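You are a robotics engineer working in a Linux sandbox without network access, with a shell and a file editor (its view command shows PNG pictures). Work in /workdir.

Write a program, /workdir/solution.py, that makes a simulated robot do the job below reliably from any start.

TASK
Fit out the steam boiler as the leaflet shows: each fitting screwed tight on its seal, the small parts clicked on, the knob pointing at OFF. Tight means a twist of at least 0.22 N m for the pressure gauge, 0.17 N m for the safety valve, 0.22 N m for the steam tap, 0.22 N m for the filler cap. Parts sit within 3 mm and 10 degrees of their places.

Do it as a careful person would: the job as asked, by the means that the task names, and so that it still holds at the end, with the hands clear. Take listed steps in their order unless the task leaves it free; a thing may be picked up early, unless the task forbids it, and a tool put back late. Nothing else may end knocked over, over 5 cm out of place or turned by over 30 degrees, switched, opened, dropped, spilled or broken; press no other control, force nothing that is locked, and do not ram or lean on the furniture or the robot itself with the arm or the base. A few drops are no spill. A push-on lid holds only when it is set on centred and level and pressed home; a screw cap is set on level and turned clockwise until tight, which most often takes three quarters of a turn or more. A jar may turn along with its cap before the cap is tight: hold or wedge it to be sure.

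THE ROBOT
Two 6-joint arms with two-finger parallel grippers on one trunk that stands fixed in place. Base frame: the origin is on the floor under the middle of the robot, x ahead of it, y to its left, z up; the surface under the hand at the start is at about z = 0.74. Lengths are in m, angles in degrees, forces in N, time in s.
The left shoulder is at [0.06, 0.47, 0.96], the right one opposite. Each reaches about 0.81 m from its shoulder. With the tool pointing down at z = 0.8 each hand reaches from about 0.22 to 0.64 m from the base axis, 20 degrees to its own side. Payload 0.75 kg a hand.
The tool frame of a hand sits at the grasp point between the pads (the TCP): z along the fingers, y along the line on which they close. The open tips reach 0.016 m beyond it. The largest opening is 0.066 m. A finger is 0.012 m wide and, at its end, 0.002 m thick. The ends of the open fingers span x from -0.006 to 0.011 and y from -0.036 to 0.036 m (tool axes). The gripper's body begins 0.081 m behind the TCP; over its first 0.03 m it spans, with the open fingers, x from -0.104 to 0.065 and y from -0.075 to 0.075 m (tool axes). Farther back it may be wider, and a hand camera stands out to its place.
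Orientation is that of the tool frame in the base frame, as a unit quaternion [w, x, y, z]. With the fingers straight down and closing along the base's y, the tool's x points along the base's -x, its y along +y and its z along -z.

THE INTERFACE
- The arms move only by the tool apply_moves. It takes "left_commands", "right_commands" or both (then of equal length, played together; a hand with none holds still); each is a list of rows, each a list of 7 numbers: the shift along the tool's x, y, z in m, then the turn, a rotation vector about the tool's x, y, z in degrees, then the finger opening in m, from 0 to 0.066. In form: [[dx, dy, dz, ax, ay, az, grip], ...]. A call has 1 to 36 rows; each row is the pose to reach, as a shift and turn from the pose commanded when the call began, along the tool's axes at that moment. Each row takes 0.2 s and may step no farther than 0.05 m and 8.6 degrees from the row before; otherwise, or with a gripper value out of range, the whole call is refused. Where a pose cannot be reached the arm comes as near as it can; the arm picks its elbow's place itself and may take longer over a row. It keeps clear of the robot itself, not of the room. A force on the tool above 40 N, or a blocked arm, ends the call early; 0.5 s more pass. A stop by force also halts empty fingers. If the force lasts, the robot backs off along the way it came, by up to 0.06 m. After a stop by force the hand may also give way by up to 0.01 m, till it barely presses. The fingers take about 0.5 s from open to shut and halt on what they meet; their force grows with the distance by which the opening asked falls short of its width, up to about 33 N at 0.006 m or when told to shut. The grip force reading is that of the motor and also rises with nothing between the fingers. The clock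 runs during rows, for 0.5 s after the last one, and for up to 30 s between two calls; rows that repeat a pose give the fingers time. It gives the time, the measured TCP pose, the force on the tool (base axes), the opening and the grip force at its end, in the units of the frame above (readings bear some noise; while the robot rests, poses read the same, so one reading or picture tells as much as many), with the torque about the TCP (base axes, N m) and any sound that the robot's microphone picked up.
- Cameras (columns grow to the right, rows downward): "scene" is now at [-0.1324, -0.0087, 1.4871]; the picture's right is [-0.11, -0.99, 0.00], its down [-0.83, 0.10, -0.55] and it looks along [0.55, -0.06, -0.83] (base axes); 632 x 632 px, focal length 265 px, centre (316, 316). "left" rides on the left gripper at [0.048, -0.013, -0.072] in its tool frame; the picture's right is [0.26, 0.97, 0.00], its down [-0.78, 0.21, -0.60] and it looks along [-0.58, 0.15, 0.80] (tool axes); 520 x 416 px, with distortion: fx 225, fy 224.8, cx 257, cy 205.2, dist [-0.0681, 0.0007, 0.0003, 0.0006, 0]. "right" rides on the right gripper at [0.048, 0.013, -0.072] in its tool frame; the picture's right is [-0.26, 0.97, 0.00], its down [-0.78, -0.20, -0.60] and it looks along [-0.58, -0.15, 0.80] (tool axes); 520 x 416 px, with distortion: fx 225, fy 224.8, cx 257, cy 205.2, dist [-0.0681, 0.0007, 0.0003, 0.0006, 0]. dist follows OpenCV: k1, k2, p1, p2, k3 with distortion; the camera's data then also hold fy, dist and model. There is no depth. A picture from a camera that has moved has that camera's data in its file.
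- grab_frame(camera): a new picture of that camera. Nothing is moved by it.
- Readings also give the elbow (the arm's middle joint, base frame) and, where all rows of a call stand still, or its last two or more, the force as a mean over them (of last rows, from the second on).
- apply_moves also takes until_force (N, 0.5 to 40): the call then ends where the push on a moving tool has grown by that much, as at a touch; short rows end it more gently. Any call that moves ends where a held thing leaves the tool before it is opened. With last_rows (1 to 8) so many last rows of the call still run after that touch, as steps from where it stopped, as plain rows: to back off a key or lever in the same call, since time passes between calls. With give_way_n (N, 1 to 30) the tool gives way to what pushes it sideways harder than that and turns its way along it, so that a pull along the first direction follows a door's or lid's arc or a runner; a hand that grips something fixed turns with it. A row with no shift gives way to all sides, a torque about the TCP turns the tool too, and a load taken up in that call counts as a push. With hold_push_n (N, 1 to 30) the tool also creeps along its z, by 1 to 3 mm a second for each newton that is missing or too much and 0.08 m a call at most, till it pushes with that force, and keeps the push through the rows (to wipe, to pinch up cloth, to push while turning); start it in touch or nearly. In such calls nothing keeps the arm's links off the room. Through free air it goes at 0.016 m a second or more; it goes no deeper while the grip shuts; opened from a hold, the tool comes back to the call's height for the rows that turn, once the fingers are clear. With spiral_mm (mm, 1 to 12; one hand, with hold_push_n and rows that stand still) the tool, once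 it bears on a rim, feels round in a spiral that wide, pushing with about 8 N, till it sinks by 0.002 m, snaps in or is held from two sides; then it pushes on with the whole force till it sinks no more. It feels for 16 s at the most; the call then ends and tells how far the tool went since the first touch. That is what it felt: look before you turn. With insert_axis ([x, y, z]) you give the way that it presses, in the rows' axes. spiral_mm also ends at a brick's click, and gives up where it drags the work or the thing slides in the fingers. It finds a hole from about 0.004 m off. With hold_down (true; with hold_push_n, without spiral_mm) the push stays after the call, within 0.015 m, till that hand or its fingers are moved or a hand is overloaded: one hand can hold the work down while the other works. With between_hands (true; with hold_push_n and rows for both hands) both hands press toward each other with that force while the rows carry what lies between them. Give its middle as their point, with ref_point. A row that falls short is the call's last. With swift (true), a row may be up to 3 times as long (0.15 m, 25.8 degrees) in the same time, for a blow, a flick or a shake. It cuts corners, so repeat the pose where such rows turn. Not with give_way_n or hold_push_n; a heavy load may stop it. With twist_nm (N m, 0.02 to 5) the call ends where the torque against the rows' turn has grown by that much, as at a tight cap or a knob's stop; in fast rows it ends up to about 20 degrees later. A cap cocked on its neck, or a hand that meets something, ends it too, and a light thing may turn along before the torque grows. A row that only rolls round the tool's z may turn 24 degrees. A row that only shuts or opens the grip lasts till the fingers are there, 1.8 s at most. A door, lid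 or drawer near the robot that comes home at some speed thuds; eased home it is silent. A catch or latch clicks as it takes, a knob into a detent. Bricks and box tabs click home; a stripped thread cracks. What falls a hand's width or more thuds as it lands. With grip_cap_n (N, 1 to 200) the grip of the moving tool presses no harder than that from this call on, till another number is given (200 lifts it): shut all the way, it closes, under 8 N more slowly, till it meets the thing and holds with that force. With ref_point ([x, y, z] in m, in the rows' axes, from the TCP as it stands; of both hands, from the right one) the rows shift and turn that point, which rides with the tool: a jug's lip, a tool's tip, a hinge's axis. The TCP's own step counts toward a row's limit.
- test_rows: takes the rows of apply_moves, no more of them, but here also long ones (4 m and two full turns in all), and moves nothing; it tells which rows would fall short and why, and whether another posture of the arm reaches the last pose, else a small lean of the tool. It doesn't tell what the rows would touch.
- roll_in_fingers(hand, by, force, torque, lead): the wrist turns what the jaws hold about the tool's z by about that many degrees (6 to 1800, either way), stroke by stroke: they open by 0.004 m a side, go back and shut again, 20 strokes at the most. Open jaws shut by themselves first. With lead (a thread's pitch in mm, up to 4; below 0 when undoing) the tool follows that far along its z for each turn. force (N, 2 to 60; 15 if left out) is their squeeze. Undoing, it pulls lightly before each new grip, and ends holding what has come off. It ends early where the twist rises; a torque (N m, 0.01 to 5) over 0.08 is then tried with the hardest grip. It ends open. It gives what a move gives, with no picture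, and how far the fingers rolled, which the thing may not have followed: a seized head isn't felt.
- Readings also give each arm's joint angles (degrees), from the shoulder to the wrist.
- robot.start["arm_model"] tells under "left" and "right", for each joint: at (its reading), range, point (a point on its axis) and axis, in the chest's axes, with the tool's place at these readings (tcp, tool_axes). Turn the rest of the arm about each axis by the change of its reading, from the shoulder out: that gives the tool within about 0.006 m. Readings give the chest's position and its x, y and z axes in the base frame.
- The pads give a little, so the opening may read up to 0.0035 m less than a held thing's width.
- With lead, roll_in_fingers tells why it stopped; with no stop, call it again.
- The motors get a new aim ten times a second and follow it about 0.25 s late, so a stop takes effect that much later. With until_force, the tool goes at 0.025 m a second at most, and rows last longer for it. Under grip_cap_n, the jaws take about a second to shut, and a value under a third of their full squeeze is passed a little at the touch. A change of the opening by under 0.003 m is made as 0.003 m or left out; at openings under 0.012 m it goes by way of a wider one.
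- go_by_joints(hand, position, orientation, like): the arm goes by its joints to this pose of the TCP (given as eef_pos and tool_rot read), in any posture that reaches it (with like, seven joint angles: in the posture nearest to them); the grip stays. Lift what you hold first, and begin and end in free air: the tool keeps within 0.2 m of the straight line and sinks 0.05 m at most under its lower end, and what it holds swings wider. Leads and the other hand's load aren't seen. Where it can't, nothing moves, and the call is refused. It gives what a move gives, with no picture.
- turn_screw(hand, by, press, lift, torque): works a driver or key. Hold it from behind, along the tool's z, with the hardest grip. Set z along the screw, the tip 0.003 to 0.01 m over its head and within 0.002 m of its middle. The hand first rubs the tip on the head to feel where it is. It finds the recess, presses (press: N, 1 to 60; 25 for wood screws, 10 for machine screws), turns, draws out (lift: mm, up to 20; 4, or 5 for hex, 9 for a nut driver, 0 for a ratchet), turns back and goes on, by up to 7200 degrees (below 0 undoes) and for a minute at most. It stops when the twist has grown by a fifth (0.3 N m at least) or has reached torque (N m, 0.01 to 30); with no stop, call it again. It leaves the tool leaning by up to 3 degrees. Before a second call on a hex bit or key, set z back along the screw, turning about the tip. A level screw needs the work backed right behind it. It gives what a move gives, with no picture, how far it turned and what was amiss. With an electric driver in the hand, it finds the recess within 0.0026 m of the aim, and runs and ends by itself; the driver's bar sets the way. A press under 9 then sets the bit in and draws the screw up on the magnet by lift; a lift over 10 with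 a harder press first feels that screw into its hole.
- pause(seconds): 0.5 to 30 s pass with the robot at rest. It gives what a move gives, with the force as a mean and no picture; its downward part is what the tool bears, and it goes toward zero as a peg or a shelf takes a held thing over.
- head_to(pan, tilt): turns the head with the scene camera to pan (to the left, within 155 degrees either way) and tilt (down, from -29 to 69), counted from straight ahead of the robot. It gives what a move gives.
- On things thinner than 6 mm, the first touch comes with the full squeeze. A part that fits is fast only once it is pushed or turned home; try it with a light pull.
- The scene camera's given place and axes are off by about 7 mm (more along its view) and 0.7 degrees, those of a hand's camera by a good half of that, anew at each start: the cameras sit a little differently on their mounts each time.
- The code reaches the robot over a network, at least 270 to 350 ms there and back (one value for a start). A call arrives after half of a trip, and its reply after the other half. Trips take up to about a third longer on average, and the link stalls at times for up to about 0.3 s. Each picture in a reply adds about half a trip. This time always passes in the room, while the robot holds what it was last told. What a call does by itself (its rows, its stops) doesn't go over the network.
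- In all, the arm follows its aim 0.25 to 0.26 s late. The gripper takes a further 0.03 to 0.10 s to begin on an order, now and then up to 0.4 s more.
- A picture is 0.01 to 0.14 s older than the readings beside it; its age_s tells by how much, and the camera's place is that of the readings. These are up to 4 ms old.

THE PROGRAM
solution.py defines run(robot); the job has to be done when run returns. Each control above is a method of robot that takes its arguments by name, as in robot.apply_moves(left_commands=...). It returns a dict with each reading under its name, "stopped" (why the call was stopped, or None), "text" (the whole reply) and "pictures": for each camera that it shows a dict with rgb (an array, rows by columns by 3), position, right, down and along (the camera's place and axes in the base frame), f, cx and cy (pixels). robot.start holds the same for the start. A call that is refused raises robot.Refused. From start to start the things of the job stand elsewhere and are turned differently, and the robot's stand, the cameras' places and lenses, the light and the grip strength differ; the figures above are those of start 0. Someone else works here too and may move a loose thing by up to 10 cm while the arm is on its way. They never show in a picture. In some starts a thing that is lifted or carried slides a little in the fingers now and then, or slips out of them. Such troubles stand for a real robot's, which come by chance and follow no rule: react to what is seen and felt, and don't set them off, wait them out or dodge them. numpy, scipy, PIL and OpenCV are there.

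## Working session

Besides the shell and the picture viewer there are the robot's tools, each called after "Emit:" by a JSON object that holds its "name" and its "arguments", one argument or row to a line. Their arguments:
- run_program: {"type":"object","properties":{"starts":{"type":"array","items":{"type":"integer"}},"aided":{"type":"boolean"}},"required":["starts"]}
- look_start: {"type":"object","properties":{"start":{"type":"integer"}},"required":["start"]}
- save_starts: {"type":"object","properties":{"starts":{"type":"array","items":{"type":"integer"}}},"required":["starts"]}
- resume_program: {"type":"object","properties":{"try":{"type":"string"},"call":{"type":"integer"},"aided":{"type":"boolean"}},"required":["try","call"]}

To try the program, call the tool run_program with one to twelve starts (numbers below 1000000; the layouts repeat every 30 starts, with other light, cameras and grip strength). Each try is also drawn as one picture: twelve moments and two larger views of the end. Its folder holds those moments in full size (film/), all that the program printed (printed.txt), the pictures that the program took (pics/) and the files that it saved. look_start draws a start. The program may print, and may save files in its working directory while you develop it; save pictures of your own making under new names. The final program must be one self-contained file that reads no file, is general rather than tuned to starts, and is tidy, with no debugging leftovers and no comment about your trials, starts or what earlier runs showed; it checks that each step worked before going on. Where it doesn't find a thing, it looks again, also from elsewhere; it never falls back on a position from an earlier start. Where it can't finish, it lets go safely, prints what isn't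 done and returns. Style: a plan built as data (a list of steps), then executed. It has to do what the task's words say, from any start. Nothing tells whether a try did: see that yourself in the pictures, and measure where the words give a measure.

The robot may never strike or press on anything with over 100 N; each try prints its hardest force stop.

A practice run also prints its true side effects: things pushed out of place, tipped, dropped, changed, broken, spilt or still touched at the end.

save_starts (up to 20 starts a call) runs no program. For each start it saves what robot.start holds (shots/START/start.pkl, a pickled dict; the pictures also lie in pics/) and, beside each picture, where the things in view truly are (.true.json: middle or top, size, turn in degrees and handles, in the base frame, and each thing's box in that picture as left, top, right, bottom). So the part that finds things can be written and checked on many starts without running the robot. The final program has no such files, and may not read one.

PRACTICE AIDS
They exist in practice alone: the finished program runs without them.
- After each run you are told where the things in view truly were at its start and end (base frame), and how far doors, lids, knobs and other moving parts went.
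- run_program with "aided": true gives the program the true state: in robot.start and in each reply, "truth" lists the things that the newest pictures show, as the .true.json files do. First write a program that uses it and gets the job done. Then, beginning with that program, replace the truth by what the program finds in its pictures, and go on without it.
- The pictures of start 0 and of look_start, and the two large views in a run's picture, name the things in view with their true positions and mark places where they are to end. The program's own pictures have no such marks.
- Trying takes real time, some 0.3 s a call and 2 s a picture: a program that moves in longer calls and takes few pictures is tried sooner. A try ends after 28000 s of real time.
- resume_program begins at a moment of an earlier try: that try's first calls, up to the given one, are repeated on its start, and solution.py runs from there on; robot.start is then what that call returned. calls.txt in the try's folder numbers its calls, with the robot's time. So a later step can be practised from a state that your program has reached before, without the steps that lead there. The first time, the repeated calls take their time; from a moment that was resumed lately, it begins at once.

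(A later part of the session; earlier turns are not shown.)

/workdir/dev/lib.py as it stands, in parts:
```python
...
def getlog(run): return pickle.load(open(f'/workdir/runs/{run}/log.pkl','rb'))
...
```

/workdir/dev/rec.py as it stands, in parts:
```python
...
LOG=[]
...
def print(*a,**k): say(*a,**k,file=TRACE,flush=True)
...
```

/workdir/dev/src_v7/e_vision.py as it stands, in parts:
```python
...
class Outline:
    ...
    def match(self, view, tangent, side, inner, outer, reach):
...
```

```bash
cd /workdir && for s in 70 71 74 76 78 79; do echo "=== $s"; cut -c1-150 runs/073_start$s/trace.txt; done
```

```text
=== 70
ck survey 52
missing []
 take black seal c52 left hold 0 lean 7 [0.568, 0.389, 0.764] y-61.0 t0
   unseen c69 w49.4 [0.32, 0.36, 0.34, 0.34] [0.569, 0.388, 0.804] y-61.0 t0
TROUBLE the black seal is not where it was
  set c80 [291.  -1. 742.] t0 [0.568, 0.388, 0.764] y-60.0 t0
 take black seal c95 left hold 0 lean 7 [0.568, 0.388, 0.764] y-60.0 t0
   unseen c122 w48.4 [-0.09, -0.07, -0.07, -0.07] [0.565, 0.388, 0.764] y-61.0 t0
TROUBLE the black seal has stayed where it was
 take black seal c132 left hold 0 lean 7 [0.565, 0.388, 0.764] y-61.0 t0
  held c154 w48.4 g0 [0.6, 0.64, 0.71, 0.78] [-2.3  0.  -1.7  0.1 -7.   2.8]
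  set c165 [326. 433. 741.] t0 [0.33, 0.432, 0.742] y167.0 t0
-- width 48.6
-- width 43.6
-- width 37.6
== black seal t345 c165
 take black seal c165 left hold 0 lean 8 [0.33, 0.432, 0.742] y167.0 t0
  held c176 w4.9 g20 [0.81] [-0.7  0.2  0.1  0.3 -0.7  0.5]
   sight c188 [-1.2  1.1  4.2  0.5  0.2] [0.74] [0.402, 0.156, 0.877] y-177.0 t1
   sight c212 [ 0.1  0.1  3.3 -0.2 -0.1] [0.7] [0.403, 0.155, 0.876] y-178.0 t1
  sink c215 n3 [-0.1  0.2  1.  -0.1  0.1] w4.9 F11 [0.403, 0.155, 0.872] y-178.0 t1 
   sight c216 [-0.1  0.2 -0.1  0.  -0.1] [0.72] [0.403, 0.155, 0.872] y-178.0 t1
  seat c219 [ 0.   0.3 28.9] tilt 0.4 head 2 [0.403, 0.155, 0.872] y-177.0 t1
  push c254 n23 left 0.5 click 0 l lean 1 [-0.3  0.5] [0.403, 0.156, 0.847] y-177.0 t0
  seat c257 [0.3 0.8 4.4] tilt 3.1 head 2 [0.403, 0.156, 0.847] y-177.0 t0
ck black_seal 257
END t473 cpu 51 c263 
=== 71
ck survey 47
missing []
 take black seal c47 left hold 0 lean 0 [0.428, 0.243, 0.764] y-68.0 t0
   unseen c67 w48.9 [-0.05, -0.05, -0.06, -0.06] [0.431, 0.248, 0.766] y-67.0 t19
TROUBLE the black seal has stayed where it was
 take black seal c77 left hold 0 lean 0 [0.431, 0.248, 0.766] y-67.0 t19
  held c99 w50.8 g8 [0.78, 0.74, 0.72, 0.72] [  4.6  -0.3  -1.6   4.3 -13.2   1.7]
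  set c109 [520. 346. 753.] t0 [0.515, 0.356, 0.766] y-178.0 t17
-- width 48.6
 take black seal c109 left hold 0 lean 0 [0.515, 0.356, 0.766] y-178.0 t17
  held c133 w48.9 g0 [0.64, 0.79, 0.93, 0.96] [  7.6   0.1 -10.1  -8.3   4.9 -11.4]
  set c144 [527. 342. 742.] t0 [0.513, 0.35, 0.764] y-176.0 t30
-- width 43.6
 take black seal c144 left hold 0 lean 0 [0.513, 0.35, 0.764] y-176.0 t30
TROUBLE something is in the way of the left hand
-- width 37.6
 take black seal c183 left hold 0 lean 7 [0.514, 0.35, 0.764] y-176.0 t30
TROUBLE the fingers met something beside the black seal
== black seal t429 c214
black seal, try 1: no hand can get at the black seal
black seal, try 2: no hand can get at the black seal
black seal, try 3: no hand can get at the black seal
FAILED black seal
END t495 cpu 75 c241 black seal FAILED
=== 74
ck survey 53
missing []
 take green seal c53 left hold 0 lean 7 [0.55, 0.497, 0.764] y-63.0 t0
   unseen c74 w27.5 [-0.03, -0.03, -0.05, -0.06] [0.551, 0.496, 0.764] y-65.0 t0
TROUBLE the green seal has stayed where it was
 take green seal c84 left hold 0 lean 7 [0.551, 0.496, 0.764] y-65.0 t0
   unseen c106 w27.2 [0.47, 0.1, 0.06, 0.04] [0.55, 0.496, 0.801] y-64.0 t1
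TROUBLE the green seal is not where it was
  set c117 [291.  36. 742.] t0 [0.295, 0.032, 0.742] y-93.0 t0
 take green seal c124 left hold 1 lean 15 [0.295, 0.032, 0.742] y-93.0 t0
  held c142 w25.9 g0 [0.88, 0.93, 0.89, 0.73] [-0.6  0.4  2.4 -1.7  5.6 -5.7]
  set c152 [288.  38. 739.] t0 [0.293, 0.035, 0.742] y-74.0 t0
-- width 27.1
-- width 24.1
-- width 27.1
-- width 24.1
== green seal t329 c152
 take heat knob c156 right hold 0 lean 7 [0.285, -0.033, 0.75] y53.0 t0
  held c170 w31.7 g29 [0.62] [ 0.1 -0.1 -0.1  0.9  0.2  1.4]
  set c182 [ 364. -371.  750.] t0 [0.369, -0.372, 0.75] y-90.0 t0
 take safety valve c186 right hold 0 lean 24 [0.4, -0.085, 0.752] y-14.0 t90
  held c207 w23.9 g29 [0.53] [-0.7 -0.  -0.6  9.1 -0.7 -0.3]
  set c219 [ 449. -432.  753.] t90 [0.455, -0.426, 0.753] y109.0 t89
green seal, try 1: no hand can get at the green seal
 take green seal c233 left hold 0 lean 22 [0.293, 0.035, 0.742] y-74.0 t0
   unseen c250 w25.0 [-0.1, -0.1, -0.1, -0.1] [0.296, 0.032, 0.742] y-60.0 t0
green seal, try 2: the green seal has stayed where it was
 take green seal c260 right hold 0 lean 23 [0.296, 0.032, 0.742] y-60.0 t0
   unseen c282 w24.1 [-0.12, -0.13, -0.12, -0.12] [0.297, 0.036, 0.742] y-79.0 t0
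green seal, try 3: the green seal has stayed where it was
FAILED green seal
END t575 cpu 76 c290 green seal FAILED
=== 76
ck survey 49
missing []
 take green seal c49 left hold 0 lean 15 [0.546, 0.347, 0.764] y-99.0 t0
   unseen c74 w26.6 [-0.09, -0.11, -0.11, -0.11] [0.546, 0.349, 0.764] y-103.0 t0
TROUBLE the green seal has stayed where it was
 take green seal c84 left hold 0 lean 15 [0.546, 0.349, 0.764] y-103.0 t0
   unseen c104 w26.2 [-0.05, -0.11, -0.11, -0.11] [0.546, 0.349, 0.764] y-103.0 t0
TROUBLE the green seal has stayed where it was
 take green seal c114 left hold 0 lean 15 [0.546, 0.349, 0.764] y-103.0 t0
   unseen c138 w27.7 [-0.08, -0.1, -0.11, -0.11] [0.544, 0.349, 0.764] y-99.0 t0
TROUBLE the green seal has stayed where it was
 take green seal c148 left hold 0 lean 15 [0.544, 0.349, 0.764] y-99.0 t0
   unseen c180 w26.6 [-0.09, -0.11, -0.12, -0.12] [0.545, 0.349, 0.764] y-102.0 t0
TROUBLE the green seal has stayed where it was
-- width 27.1
-- width 24.1
-- width 27.1
-- width 24.1
== green seal t357 c190
 take green seal c190 left hold 0 lean 45 [0.545, 0.349, 0.764] y-102.0 t0
   unseen c211 w25.1 [0.15, 0.1, 0.08, -0.01] [0.547, 0.348, 0.764] y-91.0 t0
green seal, try 1: the green seal has stayed where it was
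 take green seal c221 left hold 0 lean 45 [0.547, 0.348, 0.764] y-91.0 t0
   unseen c240 w26.2 [0.17, 0.16, 0.13, -0.02] [0.549, 0.346, 0.767] y-93.0 t17
green seal, try 2: the green seal has stayed where it was
 take green seal c250 left hold 0 lean 45 [0.549, 0.346, 0.767] y-93.0 t17
   unseen c271 w25.8 [-0.03, -0.05, -0.08, -0.05] [0.552, 0.339, 0.763] y-117.0 t54
green seal, try 3: the green seal is not where it was
FAILED green seal
  set c284 [364. 348. 742.] t0 [0.552, 0.339, 0.763] y-117.0 t54
END t528 cpu 61 c291 green seal FAILED
=== 78
ck survey 51
missing []
 take green seal c51 left hold 0 lean 15 [0.58, 0.265, 0.764] y-88.0 t0
   unseen c76 w27.5 [-0.04, -0.04, -0.09, -0.1] [0.579, 0.264, 0.764] y-95.0 t0
TROUBLE the green seal has stayed where it was
 take green seal c86 left hold 0 lean 15 [0.579, 0.264, 0.764] y-95.0 t0
  held c106 w27.2 g1 [0.83, 0.91, 1.03, 1.03] [ 0.6  0.   3.7 -2.5  0.3 -0.9]
  set c116 [352.   1. 742.] t0 [0.35, -0.001, 0.742] y-101.0 t0
-- width 27.1
 take green seal c116 right hold 0 lean 7 [0.35, -0.001, 0.742] y-101.0 t0
  held c133 w26.5 g0 [0.86, 0.9, 0.79, 0.66] [ 2.3 -0.3  3.3  1.5  5.6  4.8]
  set c145 [350.  -0. 741.] t0 [0.347, -0.003, 0.742] y-88.0 t0
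-- width 24.1
 take green seal c145 right hold 0 lean 7 [0.347, -0.003, 0.742] y-88.0 t0
   unseen c170 w23.1 [-0.01, -0.04, -0.05, -0.04] [0.351, -0.005, 0.742] y-80.0 t0
TROUBLE the green seal has stayed where it was
-- width 27.1
 take green seal c181 right hold 0 lean 22 [0.351, -0.005, 0.742] y-80.0 t0
  held c201 w27.2 g1 [0.79, 0.85, 0.88, 0.9] [ 1.4 -0.1  3.6 -1.7 -1.  -2.1]
  set c212 [355.  -2. 741.] t0 [0.352, -0.005, 0.742] y-80.0 t0
-- width 24.1
 take green seal c212 right hold 0 lean 22 [0.352, -0.005, 0.742] y-80.0 t0
   unseen c237 w23.8 [-0.1, -0.1, -0.1, -0.1] [0.353, -0.005, 0.742] y-82.0 t0
TROUBLE the green seal has stayed where it was
== green seal t459 c247
 take green seal c247 right hold 0 lean 15 [0.353, -0.005, 0.742] y-82.0 t0
  held c267 w6.5 g28 [0.73] [-1.4  0.4  0.3 -1.  -1.4 -2.6]
   sight c279 [-0.5 -0.9  3.6 -0.9  0.2] [0.85] [0.543, -0.196, 0.869] y-89.0 t1
  sink c288 n2 [ 0.9  0.4  0.2 -0.4  0.1] w6.1 F6 [0.545, -0.195, 0.865] y-89.0 t0 
   sight c289 [ 1.   0.1 -0.5  0.  -0.5] [0.79] [0.545, -0.195, 0.865] y-89.0 t0
  seat c292 [ 0.   0.5 15.2] tilt 2.9 head 0 [0.545, -0.194, 0.858] y-91.0 t6
!! 318 stopped in row 1 (right hand): the force on the tool passed its limit at 40 N (the reading
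  push c319 n15 left 1.5 click 0 r lean 13 [1.1 0.5] [0.546, -0.194, 0.847] y-92.0 t0
  seat c322 [0.3 0.7 3.5] tilt 1.9 head 0 [0.546, -0.194, 0.847] y-91.0 t0
ck green_seal 322
END t576 cpu 52 c329 
=== 79
ck survey 53
missing []
 take green seal c53 left hold 0 lean 7 [0.535, 0.4, 0.764] y-90.0 t0
  held c71 w28.2 g1 [0.79, 0.85, 0.97, 0.97] [-1.5  0.4 -1.8 -1.5 -1.3 -3.8]
  set c80 [304. -24. 741.] t0 [0.3, -0.022, 0.742] y-74.0 t0
-- width 27.1
-- width 24.1
-- width 27.1
-- width 24.1
== green seal t203 c80
 take pressure gauge c84 left hold 0 lean 7 [0.291, 0.05, 0.762] y-156.0 t0
  held c103 w48.3 g33 [0.39] [ 0.9 -0.3 -1.3 -0.2 -8.6 -1.1]
  set c113 [339. 459. 786.] t0 [0.331, 0.461, 0.762] y-33.0 t0
 take blue stopper c117 left hold 0 lean 4 [0.295, 0.17, 0.75] y-167.0 t91
  held c129 w18.4 g33 [0.78] [5.2 0.1 3.3 2.2 0.6 0.5]
  set c140 [278.  12. 749.] t92 [0.281, 0.009, 0.75] y-127.0 t91
 take blue stopper c144 right hold 0 lean 2 [0.281, 0.009, 0.75] y-127.0 t91
green seal, try 1: the blue stopper is not where it was
 take green seal c156 right hold 0 lean 23 [0.3, -0.022, 0.742] y-74.0 t0
   unseen c171 w24.8 [-0.09, -0.11, -0.11, -0.1] [0.303, -0.018, 0.742] y-81.0 t0
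green seal, try 2: the green seal has stayed where it was
 take green seal c181 right hold 0 lean 22 [0.303, -0.018, 0.742] y-81.0 t0
  held c205 w23.1 g1 [0.8, 0.81, 0.8, 0.75] [-1.2 -0.   2.7  1.   7.5 -3. ]
   sight c221 [ 0.9  2.1  4.2  0.8 -0.1] [0.79, 0.83, 0.88, 0.88] [0.492, -0.046, 0.871] y-69.0 t7
  sink c229 n2 [-0.4  1.  -0.1  0.3  0.6] w23.1 F14 [0.491, -0.047, 0.866] y-69.0 t6 
   sight c230 [-1.   0.2 -0.2 -0.9  2.3] [0.7, 0.81, 0.8, 0.79] [0.491, -0.047, 0.866] y-69.0 t6
  seat c233 [-2.3 -2.  15.4] tilt 62.1 head -21 [0.491, -0.049, 0.858] y-59.0 t64
green seal, try 3: the green seal is not on its stud
FAILED green seal
END t478 cpu 65 c240 green seal FAILED
```

```bash
cd /workdir && cat src/f_things.py
```

```text
# ---------------------------------------------------------------------------- the things of the job
# Sizes are in mm. A part's frame lies at its lower end, z along its axis; the boiler's on its top face.

BOILER_HEIGHT = 0.100
STUDS = {'GAUGE': (100, 13.6, 4.8, 2.2), 'SAFETY': (0, 15.15, 6.45, 3.75), 'STEAM': (-100, 16.85, 8.2, 5.4)}
SITES = {'WATER': (-36, 100), 'OUTLET': (-36, -105), 'red post': (-10, 30), 'green post': (-56, 30),
         'knob pin': (-39, -35), **{name: (56, stud[0]) for name, stud in STUDS.items()}}


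def boiler_marks():
    solids = []
    for y, hexagon, radius, bore in STUDS.values():
        solids += [drum(BRASS, hexagon, 0, 4.6, at=(56, y), sides=6), drum(BRASS, radius, 4.6, 22.8, 0.65, at=(56, y)),
                   drum(HOLE, bore, 22.8, 22.85, at=(56, y), sides=14)]
    for site, colour, disc, radius in (('red post', RED, 11.9, 4.7), ('green post', GREEN, 13.4, 6.3)):
        solids += [drum(colour, disc, 0, 0.3, at=SITES[site]), drum(WHITE, radius, 0.3, 8.6, 0.65, at=SITES[site])]
    water, outlet = {'at': SITES['WATER'], 'sides': 32}, {'at': SITES['OUTLET']}
    return solids + [drum(BRASS, 25.9, 0, 4.6, **water), drum(BRASS, 19.25, 4.6, 30.8, 0.65, **water),
                     drum(BLACK, 14.15, 30.8, 30.85, **water), drum(STEEL, 2.85, 0, 11.8, 0.65, at=SITES['knob pin']),
                     drum(STEEL, 10.9, 0, 20, **outlet), drum(HOLE, 5.05, 20, 20.05, **outlet)]


BOILER_BOX = loft(GREY, ((-88, 98), (-145.6, 145.6), -86), ((-88, 98), (-145.6, 145.6), -3.4),
                  ((-84.6, 94.6), (-142.2, 142.2), 0))
BOILER_CASE = Shape(BOILER_BOX)
BOILER_MARKS = Shape(*boiler_marks())
BOILER = Shape(BOILER_BOX, *BOILER_MARKS.solids)
BOILER_FOOT = Shape(block(BLACK, (-91, 101), (-149, 149), (-100, -74)), block(GREY, (-7, 17), (-172, 172), (-100, -94)))
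BOILER_BULKS = [slab((-90, 100), (-148, 148), (-100, 0)), slab((-7, 17), (-172, 172), (-100, -93)),
                post(26, 0, 4.6, SITES['WATER']), post(19.3, 0, 31, SITES['WATER']), post(11, 0, 20, SITES['OUTLET']),
                post(4.7, 0, 8.6, SITES['red post']), post(6.3, 0, 8.6, SITES['green post']),
                post(2.9, 0, 12, SITES['knob pin'])]
for y_, hexagon_, radius_, _ in STUDS.values():
    BOILER_BULKS += [post(hexagon_, 0, 4.6, (56, y_)), post(radius_, 0, 23, (56, y_))]

LEAFLET = Shape(block(WHITE, (0, 3), (-210, 210), (0, 306)).moved(rot('y', 30)))
LEAFLET_BULK = slab((-4, 40), (-220, 220), (0, 315)).moved(rot('y', 30))
TABLE_TOP = slab((-212, 400), (-650, 650), (-200, 100))
OFF_TABLE = Shape(block(GREY, (-3000, -212), (-3000, 3000), (-110, -100)),
                  *(block(GREY, (-212, 3000), (650 * s, 3000 * s), (-110, -100)) for s in (1, -1)))
ROOM_BULKS = [slab((-300, 190), (-900, 900), (700, 850))] + [post(100, 740, 1020, (60, y)) for y in (-470, 470)]

FINGER = [Shape(loft(BLACK, ((-26.4, 23.35), (7.13 * s, 32.9 * s), -55), ((-0.65, 9.17), (0, 1.93 * s), 16)))
          for s in (1, -1)]
KNUCKLE = [Shape(drum(BLACK, 13, 7.5 * s, 31 * s, sides=16, frame=shift(0.0166, 0, -0.0511) @ rot('x', -90)),
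                 block(BLACK, (-25, 28), (7.5 * s, 32 * s), (-85, -55))) for s in (1, -1)]


AZIMUTHS = np.arange(0, 360, 15)
LEANS = np.arange(-142.5, 143, 7.5)
HALF_TIP = 4.9


class Hold:
    """A way to put the fingertips on a thing: how low on its axis they come (how high, from its lower end), how
    wide it is between them, how far past the axis they reach, the step between the azimuths at which they fit,
    and how far beside the axis they meet. With no depth, their lowest corners stand on the thing. A loose hold
    shuts only to that width."""

    def __init__(self, low, width, depth=5.5, step=15, aside=0, leans=(0, 135), loose=False, high=99):
        self.low, self.width, self.loose = low * MM, width * MM, loose
        self.middle = np.array([0, 0, max(low + 4, 2)]) * MM
        sine, cosine = np.sin(np.radians(LEANS)), np.cos(np.radians(LEANS))
        dip = depth * np.abs(cosine) + HALF_TIP * np.abs(sine) * (depth > 0)
        self.points = TIP + np.c_[HALF_TIP * np.sign(LEANS) * (depth == 0), 0 * sine, 0 * sine - depth] * MM
        heights = np.where(np.abs(LEANS) > 90, np.minimum(low + dip, high - dip), low + dip)
        self.tools = shift(z=heights[:, None] * MM) @ rot('z', AZIMUTHS) @ shift(y=aside * MM) \
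            @ (rot('y', 180 - LEANS) @ shift(*-self.points.T))[:, None]
        self.fits = (np.abs(LEANS) == np.clip(np.abs(LEANS), *leans))[:, None] & (AZIMUTHS % step == 0)
        self.any_spin = step == 15

    def opening(self, play):
        return min(WIDE, self.width + 2 * play)


class Thing:
    """Something on the table: how it looks, the room it takes, and how a hand may take it."""

    def __init__(self, name, colour, solids, bulks, tilts=(0,), period=0, holds=(), squeeze=30):
        self.name, self.colour, self.shape, self.bulks, self.holds = name, colour, Shape(*solids), bulks, holds
        self.tilts = tilts            # of its axis, in the poses in which it can rest; the usual one first
        self.period = period          # its look repeats after this turn about its axis; 0 if it is round
        self.squeeze = squeeze        # N, with which it is carried
        self.whole = self.shape       # what it looks like with all that it carries at the start
        self.middle = self.patch(colour)
        self.clues = [colour] + [BRASS] * (colour == PALE)  # a dial may face away, and then its foot shows
        self.height = self.shape.corners[:, 2].max()
        self.haunts = []              # poses in which it is looked for first
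        self.T, self.fitted, self.jammed, self.clicked = None, False, False, False
        self.misses, self.turned, self.tried = 0, 0, []
        if name not in PEG_SEATS:
            for hold in holds:
                gaps = clearance(shift(z=2) @ hold.tools, hand_balls(hold.opening(0.002)),
                                 [bulk.moved(shift(z=2)) for bulk in bulks])
                hold.fits &= gaps.reshape(hold.fits.shape) > 0

    def patch(self, colour):
        """The point on its axis round which it has this colour."""
        return UP * self.shape.skin[0][self.shape.skin[2] == colour, 2].mean()

    @property
    def centre(self):
        return apply(self.T, self.middle)

    def resting(self, tilt, x, y, floor):
        """Its pose when it rests at that tilt with its middle over x, y."""
        T = max(rot('y', tilt) @ rot('z', np.arange(0, 360, 30)) @ pose(-self.middle), key=self.lowest)
        return shift(x, y, floor - self.lowest(T)) @ T

    def surface(self, T):
        """Points on its outside at pose T, as balls of no size."""
        points = np.vstack([bulk.moved(T).surface() for bulk in self.bulks])
        return np.c_[points, np.zeros(len(points))]

    def lowest(self, T):
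        return apply(T, self.shape.corners)[:, 2].min()


def seal(name, colour, inner, outer, past):
    """A ring is pinched lightly; on its peg the fingertips reach past it, and the farther the softer it is."""
    holds = [Hold(-past, 2 * outer - 2.3, past + 2, leans=(0, 38), loose=True),
             Hold(0.2, 2 * outer - 3, 3, leans=(0, 55), loose=True)]
    return Thing(name, colour, ring(colour, inner, outer, 4), [post(outer, 0, 4)], holds=holds, squeeze=20)


def lens(name, colour, radius):
    return Thing(name, colour, [drum(colour, radius, 0, 17, 0.8)], [post(radius, 0, 17)], (0, 90, 180),
                 holds=[Hold(6, 2 * radius, high=15)])


SEAL_PEGS = {'black seal': ((-35, -35), 18.2), 'green seal': ((35, -35), 7.7), 'blue seal': ((35, 40), 4.0),
             'red seal': ((-35, 40), 5.7)}
PEG_SEATS = {name: shift(x * MM, y * MM, 0.022) for name, ((x, y), _) in SEAL_PEGS.items()}
FITTING_PEGS = [((40, 38), 18), ((-39, 39), 7.5), ((-39, -45), 4.5), ((40, -45), 6)]
RAKES = ('safety valve', 'steam tap')  # their last hold is the one for raking
SPOUT = shift(z=0.03) @ rot('y', 90)


def make_things():
    """Everything that lies about, in the order in which it is best looked for."""
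    board = block(WOOD, (-80, 80), (-80, 80), (0, 10))
    pegs = [solid for at, radius in SEAL_PEGS.values()
            for solid in (drum(WOOD, radius + 3.7, 10, 22, at=at), drum(WOOD, radius, 22, 27.6, at=at))]
    lobes = [drum(RED, 6.4, 0, 16, at=rot('z', a)[:2, 0] * 13.6, sides=14) for a in range(0, 360, 60)]
    things = [
        Thing('seal board', WOOD, [board] + pegs, [slab((-80, 80), (-80, 80), (0, 10))]
              + [bulk for at, radius in SEAL_PEGS.values()
                 for bulk in (post(radius + 3.7, 10, 22, at), post(radius, 22, 27.6, at))], period=360),
        Thing('fitting board', WOOD, [board] + [drum(VAGUE, radius, 10, 20, at=at) for at, radius in FITTING_PEGS],
              [slab((-80, 80), (-80, 80), (0, 10))] + [post(radius, 10, 20, at) for at, radius in FITTING_PEGS],
              period=360),
        Thing('stopper stand', WOOD, [drum(WOOD, 22, 0, 20), drum(HOLE, 5, 20, 20.05)], [post(22, 0, 20)]),
        seal('black seal', BLACK, 19.8, 25.8, 8.5), seal('green seal', GREEN, 9.05, 15.05, 8.5),
        seal('red seal', RED, 7.25, 13.35, 3), seal('blue seal', BLUE, 5.55, 11.75, 3),
        Thing('filler cap', BLACK, [drum(BLACK, 24.6, 0, 46, 0.8, sides=32)], [post(25, 0, 46)], (0, 90, 180),
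              holds=[Hold(30, 49.6, 7, high=34)]),
        Thing('pressure gauge', PALE,
              [drum(BRASS, 11.5, 0, 22, sides=6, phase=30), drum(BRASS, 8.5, 22, 27.5),
               drum(VAGUE, 24.75, 27.5, 45, 1.6, sides=32), drum(PALE, 22.4, 45, 45.05, sides=32)],
              [post(11.5, 0, 27.5), post(24.8, 27.5, 45)], (0, 63, 90, 180), 60, [Hold(31, 49.5, high=43)]),
        Thing('strainer', STEEL,
              [drum(STEEL, 12.5, 0, 22), drum(STEEL, 18, 22, 24, sides=32), block(STEEL, (-7, 7), (-2.5, 2.5), (24, 38))],
              [post(12.5, 0, 22), post(18, 22, 24), slab((-7, 7), (-2.5, 2.5), (24, 38))], (0, 80), 180,
              [Hold(27.5, 5, 4.5, 180), Hold(6, 25)]),
        Thing('red handwheel', RED, [drum(RED, 20, 0, 16, sides=6)] + lobes, [post(19, 0, 16)], (0, 90, 180), 60,
              [Hold(4, 38, high=14)]),
        Thing('safety valve', BRASS,
              [drum(BRASS, 13, 0, 18, sides=6, phase=30), drum(BRASS, 10.45, 18, 30.1),
               lathe(BRASS, [(12.5, 30.1), (12.5, 53.8), (6.3, 57)]), drum(RED, 3, 57, 62, sides=14),
               drum(RED, 6.55, 62, 66), drum(HOLE, 6.8, -0.05, 0)],
              [post(12.7, 0, 54), post(6.6, 54, 66)], (89, 0), 60,
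              [Hold(40, 25), Hold(31, 25), Hold(1, 27, leans=(135, 150), high=11)]),
        Thing('steam tap', BRASS,
              [drum(BRASS, 14.75, 0, 18, sides=6, phase=30), drum(BRASS, 12.15, 18, 45.9, 0.65),
               drum(STEEL, 2.8, 45.9, 57.5, 0.7, sides=14), drum(HOLE, 8.4, -0.05, 0),
               lathe(BRASS, [(5.1, 10), (5.2, 20), (4, 25.8)], sides=14, frame=SPOUT)],
              [post(14.5, 0, 18), post(12.2, 18, 46), post(3, 46, 58), post(5.5, 0, 26).moved(SPOUT)], (95, 0), 360,
              [Hold(37.5, 24.3), Hold(1, 30, leans=(135, 150), high=11)]),
        Thing('heat knob', BLACK,
              [drum(BLACK, 16.4, 0, 20, 0.9), block(WHITE, (0.8, 15.1), (-2.15, 2.15), (20, 20.1))],
              [post(16.4, 0, 20)], (0, 90, 180), 360, [Hold(7, 32.8, high=17)]),
        Thing('blue stopper', BLUE, [lathe(STEEL, [(3.2, 0), (4.2, 1), (4.2, 16.2)]), drum(BLUE, 10, 16.2, 36, 0.7)],
              [post(4.2, 0, 16), post(10, 16, 36)], (91, 180), holds=[Hold(23, 20, high=33)]),
        lens('green lens', GREEN, 10), lens('red lens', RED, 8.5)]
    things = {thing.name: thing for thing in things}
    things['seal board'].whole = Shape(board, *pegs, *(solid.moved(seat) for name, seat in PEG_SEATS.items()
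                                                       for solid in things[name].shape.solids))
    return things
```

```bash
cd /workdir && cat dev/cs.py; sed -n 1,200p dev/rec.py; cat dev/hlp.py; cd dev && python cs.py 073_start76 50-76
```

```text
from lib import *
run=sys.argv[1]
LOG=getlog(run);calls=[(n,k,o) for n,k,o in LOG if not n.startswith('note') and n!='start']
for rng in sys.argv[2:]:
    a,b=map(int,(rng+'-'+rng).split('-')[:2])
    for i in range(a,b+1):
        n,k,o=calls[i-1]
        if n=='grab_frame': print(i,'pic',k['camera']);continue
        s='left' if 'left_commands' in k or k.get('hand')=='left' else 'right';rows=k.get(s+'_commands',[[0]*7])
        w,x,y,z=o[s+'_tool_rot'];T=pose(o[s+'_eef_pos'],Rotation.from_quat([x,y,z,w]).as_matrix())
        print(i,n[:2],s[0],len(rows),'p',(T[:3,3]*1e3).round(),'q',solve(s,T).round(),'F',np.round(o[s+'_contact_force']),'w%.1f/%.1f g%.0f'%(o[s+'_gripper_width']*1e3,rows[-1][6]*1e3,o[s+'_grasp_force']),(o['stopped'] or '')[8:70])


import pickle, time, traceback
np.set_printoptions(precision=2, suppress=True, linewidth=200)
LOG=[]
class Rec:
    def __init__(s,r): s._r=r;s.start=r.start;s.Refused=r.Refused;s.last=r.start;s.truth={};LOG.append(('start',{},s._strip(r.start)))
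    def _strip(s,o):
        d={k:v for k,v in o.items() if k!='pictures'}
        t=o.get('truth') or []
        if isinstance(t,dict): t=t.get('things',[])
        for a in t: s.truth[a['name']]=a
        if 'time' in o: s.time=o['time']
        d['pictures']={c:{k:v for k,v in p.items() if k!='rgb'} for c,p in o.get('pictures',{}).items()};return d
    def __getattr__(s,n):
        def f(**k):
            o=getattr(s._r,n)(**k);LOG.append((n,k,s._strip(o)));s.last=o
            if o.get('stopped') and 'left the tool' not in o['stopped'] and 'torque grew' not in o['stopped'] or 'out of reach' in o['text']: print('!!',ncalls(),(o.get('stopped') or str(extra(o)))[:90])
            return o
        return f
def extra(o): return [l for l in o['text'].split('\n') if not l.startswith(('left_','right_','chest','head pan','time','left joints allow','right joints allow'))]
def note(tag,**k): LOG.append(('note:'+tag,k,{}))
import builtins
say=builtins.print
TRACE=open('trace.txt','w')
def print(*a,**k): say(*a,**k,file=TRACE,flush=True)
def run(robot):
    try: main(Rec(robot))
    except Exception: say(traceback.format_exc()[-1000:]);print(traceback.format_exc())
    finally: pickle.dump(LOG,open('log.pkl','wb'))
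TN=lambda n:n.replace('blue stopper','blue outlet stopper').replace(' lens',' lamp lens')
def ncalls(): return sum(1 for n,_,_ in LOG if not n.startswith('note') and n!='start')+Rec.base
Rec.base=0
def save(W,tag):
    d=dict(errors=W.errors,doubt=W.doubt,boiler_guess=W.boiler_guess,leaflet=W.leaflet,call=ncalls(),truth=W.robot.truth,
        things={n:(t.T,t.fitted) for n,t in W.things.items()},arms={s:(a.aim,a.in_step,a.lean,a.grip,a.held and (a.held.name,a.grasp.index),a.in_hand) for s,a in W.arms.items()},
        first={s:(dict(rgb=v.rgb,f=v.focal[0],fy=v.focal[1],cx=v.middle[0],cy=v.middle[1],dist=v.distortion),None) for s,v in W.first_views.items()})
    pickle.dump(d,open('ck_%s.pkl'%tag,'wb'));print('ck',tag,d['call'])
def load(W,path):
    d=pickle.load(open('/workdir/runs/%s/ck_%s.pkl'%tuple(path.split(':')),'rb'));W.adopt(d['errors'],d['doubt']);W.boiler_guess,W.leaflet=d['boiler_guess'],d['leaflet'];Rec.base=d['call']
    if hasattr(W.robot,'truth'): W.robot.truth={**d['truth'],**W.robot.truth}
    for n,(T,f) in d['things'].items(): W.things[n].T,W.things[n].fitted=T,f
    for s,a in W.arms.items(): a.aim,a.in_step,a.lean,a.grip,h,a.in_hand=d['arms'][s];a.held=h and W.things[h[0]];a.grasp=h and W.grasp_at(a.held.holds,h[1])
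    for s,(p,m) in d['first'].items(): v=W.first_views[s]=View(p);v.side,v.width,v.held,v.window=s,WIDE,None,None
import sys
VERBOSE=False;CUR=[''];MERIT=[0]
E6=np.array([1e3,1e3,1e3,1,1,1])
def hook(cls,name):
    def deco(f):
        old=getattr(cls,name);setattr(cls,name,lambda *a,**k:f(old,*a,**k))
    return deco
def tr(W,n): t=W.robot.truth.get(TN(n),{});return '%s y%s t%s'%(t.get('centre'),t.get('yaw'),t.get('tilt'))
def sounds(arm): return [l[:50] for l in extra(arm.reply) if l.strip() and 'stops so far' not in l][:2] or ''
def caller(n=3): return sys._getframe(n).f_code.co_name
@hook(Handler,'merit')
def _(old,W,th,T,v,outs,shape=None):
    m=old(W,th,T,v,outs,shape);MERIT.append(round(float(m),2));note('fit',kind=caller(),name=th.name,T=T,agree=agreement(outs),merit=m,errors=W.errors,boiler=W.boiler,side=v.side);return m
@hook(Handler,'check_hand')
def _(old,W,arm,v):
    MERIT.clear();n=arm.held.name
    try: old(W,arm,v)
    except Trouble: print('   unseen c%d w%.1f'%(ncalls(),arm.width*1e3),MERIT,tr(W,n));raise
@hook(Handler,'take')
def _(old,W,th,g):
    print(' take %s c%d %s hold %d lean %.0f'%(th.name,ncalls(),g.arm.side,th.holds.index(g.hold),angle_between((th.T@g.tool)[:3,2],-UP)),tr(W,th.name));old(W,th,g)
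    print('  held c%d w%.1f g%.0f'%(ncalls(),g.arm.width*1e3,g.arm.reply[g.arm.side+'_grasp_force']),MERIT,(gap(g.arm.in_hand@pose(g.hold.middle),inverse(g.tool)@pose(g.hold.middle))*E6).round(1))
@hook(Handler,'set_down')
def _(old,W,arm,place,**k):
    th=arm.held;old(W,arm,place,**k);print('  set c%d'%ncalls(),(th.centre*1e3).round(),'t%.0f'%angle_between(th.T[:3,2],UP),tr(W,th.name))
@hook(Handler,'sight')
def _(old,W,arm,site,rest):
    T=old(W,arm,site,rest);e=-arm.error(T,arm.in_hand[:3,3])*E6;note('sight',e=e,name=arm.held.name,in_hand=arm.in_hand)
    if e[2]<rest[2,3]*0+[s.entry-s.rest for s in FITTING if s.part==arm.held.name][0]+8: print('   sight c%d'%ncalls(),e.round(1)[:5],MERIT,tr(W,arm.held.name))
    return T
@hook(Arm,'sink')
def _(old,arm,T,p,**k):
    c=ncalls();left=old(arm,T,p,**k);who=caller()
    if who in('insert','slip_over','shove'): print('  sink c%d n%d'%(ncalls(),ncalls()-c),(-arm.error(T,p)*E6).round(1)[:5],'w%.1f F%.0f'%(arm.width*1e3,norm(arm.force)),tr(arm,CUR[0]),sounds(arm))
    return left
@hook(Arm,'rub')
def _(old,arm,T,p):
    c=ncalls();R=old(arm,T,p);print('  rub n%d'%(ncalls()-c),(gap(R,T)[:2]*1e3).round(1));return R
@hook(Arm,'push')
def _(old,s,T,p,*a,**k):
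    c=s.clicks;n=ncalls();left=old(s,T,p,*a,**k);print('  push c%d n%d left %.1f click %d'%(ncalls(),ncalls()-n,left*1e3,s.clicks-c),s.side[0],'lean %.0f'%angle_between(s.tool[:3,2],-UP),(s.error(T,p)[:2]*1e3).round(1),tr(s,CUR[0]));return left
@hook(Handler,'inspect')
def _(old,W,arm,th,site):
    T=old(W,arm,th,site);print('  seat c%d'%ncalls(),(T[:3,3]*1e3).round(1),'tilt %.1f head %.0f'%(angle_between(T[:3,2],UP),heading(T[:3,0])),tr(W,th.name));return T
@hook(Fitter,'best_stroke')
def _(old,W,th):
    g,stroke=old(W,th);print('  strokes c%d'%ncalls(),g.arm.side,stroke,'lean %.0f'%angle_between(g.tool[:3,2],-UP));return g,stroke
@hook(Fitter,'swing')
def _(old,W,g,T,a,b,*r,**k):
    e=old(W,g,T,a,b,*r,**k);arm=g.arm
    if 'twist_nm' in k: print('  turn %.0f'%(e-a),'g%.0f M %.2f'%(arm.reply[arm.side+'_grasp_force'],arm.twist(T)),tr(W,CUR[0])[15:],arm.stop[-28:] if 'tool pass' not in arm.stop else 'FORCE')
    return e
@hook(Handler,'shove')
def _(old,W,th,sh):
    print('  shove',th.name,'c%d t%.0f'%(ncalls(),W.robot.time),(apply(th.T,th.shape.centre)*1e3).round(),'tilt %.0f'%angle_between(th.T[:3,2],UP),tr(W,th.name),'%.1f %s %s way %.0f h%.0f'%(sh.cost,sh.pusher.arm.side,'rake' if sh.pusher.width else 'tips',heading(sh.way),(apply(sh.tool,sh.pusher.end)[2]-TABLE)*1e3));old(W,th,sh)
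def fresh(robot,ck=None):
    W=Fitter(robot)
    if ck: load(W,ck)
    else: W.survey();save(W,'survey');print('missing',[n for n,t in W.things.items() if t.T is None])
    return W
def held(W): return W.arms['left' if W.arms['left'].held else 'right']
def simple(W,names=None,stop=False,limit=3800,plan=None):
    out=[];broken=set()
    for step in plan or PLAN:
        ready=step.action is Fitter.lay_ready;tag=('ready ' if ready else '')+step.part
        if (names is None or step.part in names) and not W.things[step.part].fitted and W.robot.time<limit and step.site not in broken:
            c=ncalls();print('==',tag,'t%.0f c%d'%(W.robot.time,c));CUR[0]=step.part
            try:
                ok=W.carry_out(step)
                if ok and ncalls()>c: save(W,tag.replace(' ','_'))
                if not ok: print('FAILED',tag);W.withdraw()
            except Exception: print(traceback.format_exc());ok=False;out.append('EXC')
            if not ok: broken.add(step.site)
            if not ok or W.things[step.part].misses or ready and ncalls()>c: out.append('%s %s'%(tag,'FAILED' if not ok else '+%d'%W.things[step.part].misses))
            if stop and not ok: break
    W.withdraw();s='END t%.0f cpu %.0f c%d %s'%(W.robot.time,time.process_time(),ncalls(),'; '.join(out));say(s);print(s)
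NAMES=[s.part for s in FITTING]
50 ap r 18 p [ 302. -419. 1060.] q [ 12. -21. 112.  -0.  90.   1.] F [ 1.  2. -8.] w66.1/66.0 g0 
51 ap l 11 p [546. 348. 814.] q [-14.  31.  95.  -0.  38.  -9.] F [ 1. -0.  4.] w42.2/41.8 g0 
52 pic left
53 ap l 6 p [550. 349. 790.] q [-14.  35.  94.  -0.  37.  -9.] F [-14.   2.   5.] w42.2/41.8 g0 
54 pic left
55 ap l 4 p [549. 351. 781.] q [-14.  35.  95.   1.  34. -10.] F [ 4. -0.  6.] w42.2/41.8 g0 
56 ap l 2 p [548. 351. 777.] q [-14.  36.  95.   1.  34. -10.] F [0. 1. 5.] w42.2/41.8 g0 
57 ap l 2 p [549. 350. 774.] q [-14.  36.  95.   0.  33.  -9.] F [ 1. -1.  6.] w42.2/41.8 g0 
58 ap l 2 p [549. 350. 774.] q [-14.  36.  95.  -0.  33.  -8.] F [ 2. -2.  5.] w42.2/41.8 g0 
59 ap l 2 p [549. 351. 772.] q [-14.  37.  95.  -0.  33.  -8.] F [ 2. -0.  5.] w42.2/41.8 g0 
60 ap l 2 p [549. 351. 772.] q [-14.  37.  95.   0.  33.  -8.] F [2. 0. 4.] w31.9/31.8 g0 
61 ap l 2 p [549. 352. 772.] q [-14.  37.  95.   0.  33.  -8.] F [0. 1. 5.] w29.3/27.8 g9 
62 ap l 2 p [549. 351. 773.] q [-14.  36.  95.   0.  33.  -9.] F [ 9. -2. -9.] w29.3/27.8 g10 
63 ap l 2 p [549. 351. 776.] q [-14.  36.  95.  -0.  33.  -8.] F [ 7. -2.  1.] w29.3/27.8 g9 in row 2 (left hand): the held thing left the tool; the comman
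64 go l 1 p [548. 351. 776.] q [-14.  36.  95.   0.  34.  -8.] F [-3. -1. -2.] w29.3/0.0 g9 
65 ap l 1 p [549. 351. 777.] q [-14.  36.  95.   0.  34.  -9.] F [ 6. -2. -0.] w29.3/27.8 g9 in row 1 (left hand): the held thing left the tool; the comman
66 go l 1 p [549. 351. 777.] q [-14.  36.  95.   0.  34.  -9.] F [ 0. -1. -2.] w29.6/0.0 g9 
67 ap l 1 p [548. 352. 776.] q [-14.  36.  95.   0.  34.  -8.] F [12. -4. -8.] w29.6/27.8 g9 
68 ap l 2 p [549. 351. 780.] q [-14.  36.  95.  -0.  34.  -8.] F [ 8. -1.  1.] w29.3/27.8 g9 in row 2 (left hand): the held thing left the tool; the comman
69 go l 1 p [549. 351. 780.] q [-14.  36.  95.  -0.  34.  -8.] F [ 0. -0. -3.] w29.6/0.0 g9 
70 ap l 1 p [549. 352. 780.] q [-14.  35.  95.   0.  34.  -9.] F [ 5.  0. -8.] w28.5/27.8 g6 
71 ap l 9 p [546. 352. 790.] q [-14.  34.  95.   0.  36.  -8.] F [ 6. -0.  0.] w26.6/27.8 g0 in row 4 (left hand): the held thing left the tool; the comman
72 go l 1 p [545. 353. 790.] q [-14.  34.  95.   0.  36.  -9.] F [-4.  1. -2.] w26.6/0.0 g0 
73 ap l 5 p [548. 352. 819.] q [-14.  31.  94.  -0.  40.  -8.] F [ 0.  0. -9.] w26.6/27.8 g0 
74 pic left
75 ap l 2 p [549. 352. 819.] q [-14.  31.  94.  -0.  40.  -8.] F [ 7. -1. -2.] w26.6/27.8 g0 
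76 ap l 2 p [549. 352. 819.] q [-14.  31.  94.  -0.  40.  -8.] F [ 6. -2. -2.] w41.4/41.8 g0 
```

```bash
cd /workdir/dev && cat lib.py | head -60; cat > t92.py <<'EOF'
from lib import *
import glob,re
for run in sorted(glob.glob('/workdir/runs/%s_*'%sys.argv[1])):
    r=run.split('/')[-1];LOG=getlog(r);calls=[(n,k,o) for n,k,o in LOG if not n.startswith('note') and n!='start']
    L=open(run+'/trace.txt').read().split('\n')
    for i,l in enumerate(L):
        m=re.match(r' take (\w+) seal c(\d+) (\w+) hold (\d) lean (\d+) \[.*, (0\.\d+)\]',l)
        if not m or (float(m[6])<0.76)!=(len(sys.argv)>2): continue
        m2=re.match(r'\s+(held|unseen) c(\d+)',L[i+1])
        if not m2: continue
        s=m[3];seq=[];z0=None
        for c in range(int(m[2]),int(m2[2])):
            n,k,o=calls[c]
            if n!='apply_moves' or s+'_commands' not in k: continue
            g=k[s+'_commands'][-1][6]*1e3
            seq.append((g,o[s+'_gripper_width']*1e3,o[s+'_grasp_force'],o[s+'_eef_pos'][2]*1e3))
        last=seq[-1][0];seq=[x for x in seq if abs(x[0]-last)<0.01]
        print(r[4:],m[1][:3],'h',m[4],'l',m[5],m2[1][:4],'cmd %.1f'%last,' '.join('%.1f/%.0f@%.0f'%(w,f,z-seq[0][3]) for g,w,f,z in seq))
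EOF
python t92.py 073
```

```text
import os;os.environ['OMP_NUM_THREADS']=os.environ['OPENBLAS_NUM_THREADS']='1'
import sys,glob,pickle,json,time
exec(''.join(open(f).read() for f in sorted(glob.glob('/workdir/src/[a-y]_*.py'))))
np.set_printoptions(precision=2,suppress=True,linewidth=200)
def getlog(run): return pickle.load(open(f'/workdir/runs/{run}/log.pkl','rb'))
def things_of(t): return {a['name']:a for a in (t.get('things',[]) if isinstance(t,dict) else t or [])}
class Lazy(dict):
    def __missing__(s,k):
        if k=='rgb': return cv2.imread(s['file'])[:,:,::-1].copy()
        raise KeyError(k)
def pics(run):
    """(index in log, camera, picture dict, last reading, truth)"""
    LOG=getlog(run);files={c:sorted(glob.glob(f'/workdir/runs/{run}/pics/*_{c}.png'),key=lambda f:int(os.path.basename(f).split('_')[0])) for c in('left','right','scene')};cnt={c:0 for c in files};out=[];last=None
    for i,(n,a,o) in enumerate(LOG):
        if 'left_eef_pos' in o: last=o
        for c,p in o.get('pictures',{}).items():
            f=files[c][cnt[c]];cnt[c]+=1;p=dict(p);p=Lazy(p);p['file']=f;out.append((i,c,p,last,things_of(o.get('truth'))))
    return LOG,out
def overlay(v,outs,scale=3,crop=True,size=256,flip=True):
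    im=cv2.resize(v.rgb[:,:,::-1].copy(),None,fx=scale,fy=scale,interpolation=cv2.INTER_CUBIC);U=[]
    for o in outs:
        if not o.count: continue
        uv=v.project(o.points);U.append(uv)
        for p,g in zip(uv,o.weight*(np.abs(o.offset)<0.8)): cv2.circle(im,tuple(np.round(((p+0.5)*scale-0.5)*8).astype(int)),7,(255,255,0) if g>0.25 else (255,0,255),-1,cv2.LINE_AA,3)
    if crop and U:
        U=np.vstack(U);a,b=U.min(0),U.max(0);m=((a+b)/2*scale).astype(int)+900;r=min(int(max((b-a).max(),20)*scale*.62),890);im=cv2.copyMakeBorder(im,900,900,900,900,0)[m[1]-r:m[1]+r,m[0]-r:m[0]+r]
    if crop: im=cv2.resize(im,(size,size),interpolation=cv2.INTER_AREA)
    return np.ascontiguousarray(im[::-1,::-1] if flip else im)
def sheet(ims,cols,out='/workdir/dev/m.png'):
    ims=list(ims)
    while len(ims)%cols: ims.append(ims[0]*0)
    cv2.imwrite(out,np.vstack([np.hstack(ims[i:i+cols]) for i in range(0,len(ims),cols)]))
def scatter(panels,cols=3,size=(380,260),out='/tmp/m.png'):
    ims=[]
    for title,x,y in panels:
        im=np.full((size[1],size[0],3),255,np.uint8);x,y=np.asarray(x,float),np.asarray(y,float);lo=np.array([x.min(),y.min()]);hi=np.array([x.max(),y.max()])+1e-9
        f=lambda a,b:(int(10+(a-lo[0])/(hi[0]-lo[0])*(size[0]-20)),int(size[1]-10-(b-lo[1])/(hi[1]-lo[1])*(size[1]-35)))
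        cv2.line(im,f(lo[0],0),f(hi[0],0),(200,200,200));cv2.line(im,f(0,lo[1]),f(0,hi[1]),(200,200,200))
        for a,b in zip(x,y): cv2.circle(im,f(a,b),2,(160,0,0),-1)
        cv2.putText(im,'%s x[%.2f %.2f] y[%.2f %.2f]'%(title,lo[0],hi[0],lo[1],hi[1]),(3,14),0,.42,(0,0,0),1);cv2.rectangle(im,(0,0),(size[0]-1,size[1]-1),(0,0,0));ims.append(im)
    sheet(ims,cols,out)
start37 gre h 0 l 0 held cmd 27.8 27.9/0@0 27.9/0@3 27.9/0@6 27.9/0@11 27.9/0@48
start60 gre h 0 l 0 unse cmd 27.8 26.6/28@0 26.6/27@0 26.6/28@0 26.6/28@2 27.8/0@7 27.8/0@48
start60 gre h 0 l 0 held cmd 27.3 27.8/2@0 27.8/3@2 27.8/3@5 27.8/3@5 27.8/3@8 27.8/3@7 27.0/1@15 27.0/1@48
start61 gre h 0 l 7 unse cmd 27.8 29.2/9@0 29.2/9@2 28.5/7@4 29.6/8@4 28.5/10@8 29.6/10@8 26.3/0@17 26.3/0@48
start61 gre h 0 l 7 held cmd 27.3 28.9/6@0 28.9/6@2 28.9/6@5 27.8/0@5 27.4/1@9 27.4/1@8 27.4/0@49
start64 gre h 0 l 7 unse cmd 27.8 29.4/9@0 29.4/9@2 27.2/2@5 29.3/9@8 29.6/10@8 26.7/0@18 26.7/0@47
start64 gre h 0 l 7 held cmd 26.8 29.3/13@0 29.3/12@1 28.3/10@4 28.5/10@7 27.9/9@7 25.6/1@11 25.6/0@12 25.6/0@50
start65 gre h 0 l 7 unse cmd 27.8 29.4/11@0 29.4/11@3 29.2/5@6 29.2/11@6 28.4/6@11 29.1/8@11 26.4/0@27 26.4/0@49
start65 gre h 0 l 7 unse cmd 27.3 29.1/12@0 29.1/11@3 28.7/4@5 29.2/13@6 28.6/11@7 29.2/11@8 27.7/0@16 27.7/0@49
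start65 gre h 0 l 7 unse cmd 26.8 26.7/29@0 26.7/29@0 26.7/29@2 27.4/2@6 27.7/6@8 25.7/0@20 25.7/0@52
start65 gre h 0 l 7 held cmd 27.8 27.9/1@0 27.9/1@2 27.9/0@6 27.9/1@9 27.9/0@49
start69 gre h 0 l 7 held cmd 27.8 28.2/0@0 28.2/0@1 28.2/0@3 28.2/1@6 28.2/0@11 28.2/0@49
start70 bla h 0 l 7 unse cmd 49.3 49.7/2@0 49.7/2@0 49.7/2@4 49.1/1@8 49.4/1@48
start70 bla h 0 l 7 unse cmd 48.8 49.7/4@0 49.7/4@2 48.9/31@5 45.5/12@5 49.7/4@8 48.4/0@23 48.4/0@47
start70 bla h 0 l 7 held cmd 48.3 48.4/0@0 48.4/0@0 48.4/0@3 48.4/0@6 48.4/0@8 48.4/0@50
start71 bla h 0 l 0 unse cmd 49.3 50.4/4@0 50.4/4@2 50.0/3@4 49.1/0@9 50.4/5@9 49.1/0@20 48.9/0@49
start71 bla h 0 l 0 held cmd 48.8 51.4/9@0 51.2/9@0 51.2/9@2 51.2/8@6 51.0/9@8 50.8/8@46
start71 bla h 0 l 0 held cmd 48.6 49.3/2@0 49.1/1@-0 48.9/0@5 48.9/0@8 48.9/0@48
start74 gre h 0 l 7 unse cmd 27.8 28.8/4@0 28.8/4@1 29.0/4@4 29.0/4@4 29.0/4@8 27.5/0@20 27.5/0@48
start74 gre h 0 l 7 unse cmd 27.3 28.3/6@0 27.5/29@4 27.5/28@4 27.9/2@8 28.4/4@7 27.2/1@25 27.2/0@48
start76 gre h 0 l 15 unse cmd 27.8 29.3/9@0 29.3/10@2 29.3/9@4 29.3/9@5 29.6/9@5 29.3/9@9 28.5/6@8 26.6/0@18 26.6/0@47
start76 gre h 0 l 15 unse cmd 27.3 29.3/12@0 29.3/12@3 27.4/6@6 29.3/10@7 29.3/11@7 26.2/0@16 26.2/0@47
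start76 gre h 0 l 15 unse cmd 26.8 29.3/15@0 29.3/14@2 28.1/33@5 29.3/13@5 27.7/3@8 29.3/15@8 27.7/0@15 27.7/0@47
start76 gre h 0 l 15 unse cmd 27.8 29.6/10@0 29.6/9@3 29.3/9@5 29.6/10@5 28.9/8@6 28.9/7@10 29.6/10@10 26.6/0@19 26.6/0@49
start76 gre h 0 l 45 unse cmd 25.6 27.4/12@0 27.4/13@3 27.0/10@6 26.2/7@6 25.1/0@10 25.1/0@10 25.1/0@48
start76 gre h 0 l 45 unse cmd 25.1 27.4/12@0 27.0/10@4 27.0/13@4 26.2/0@8 26.2/0@8 26.2/0@47
start76 gre h 0 l 45 unse cmd 24.6 27.0/15@0 27.0/15@0 25.8/0@5 27.4/15@6 25.8/0@10 25.8/0@10 25.8/0@48
start78 gre h 0 l 15 unse cmd 27.8 27.5/30@0 27.5/30@0 27.5/30@2 27.9/0@5 28.6/3@6 28.2/3@10 27.5/0@12 27.5/0@13 27.5/0@49
start78 gre h 0 l 15 held cmd 27.3 27.9/3@0 27.9/3@2 27.9/3@5 27.9/3@5 27.2/1@9 27.2/0@9 27.2/1@47
start79 gre h 0 l 7 held cmd 27.8 28.2/0@0 28.2/0@3 28.2/0@6 28.2/0@9 28.2/1@48
```

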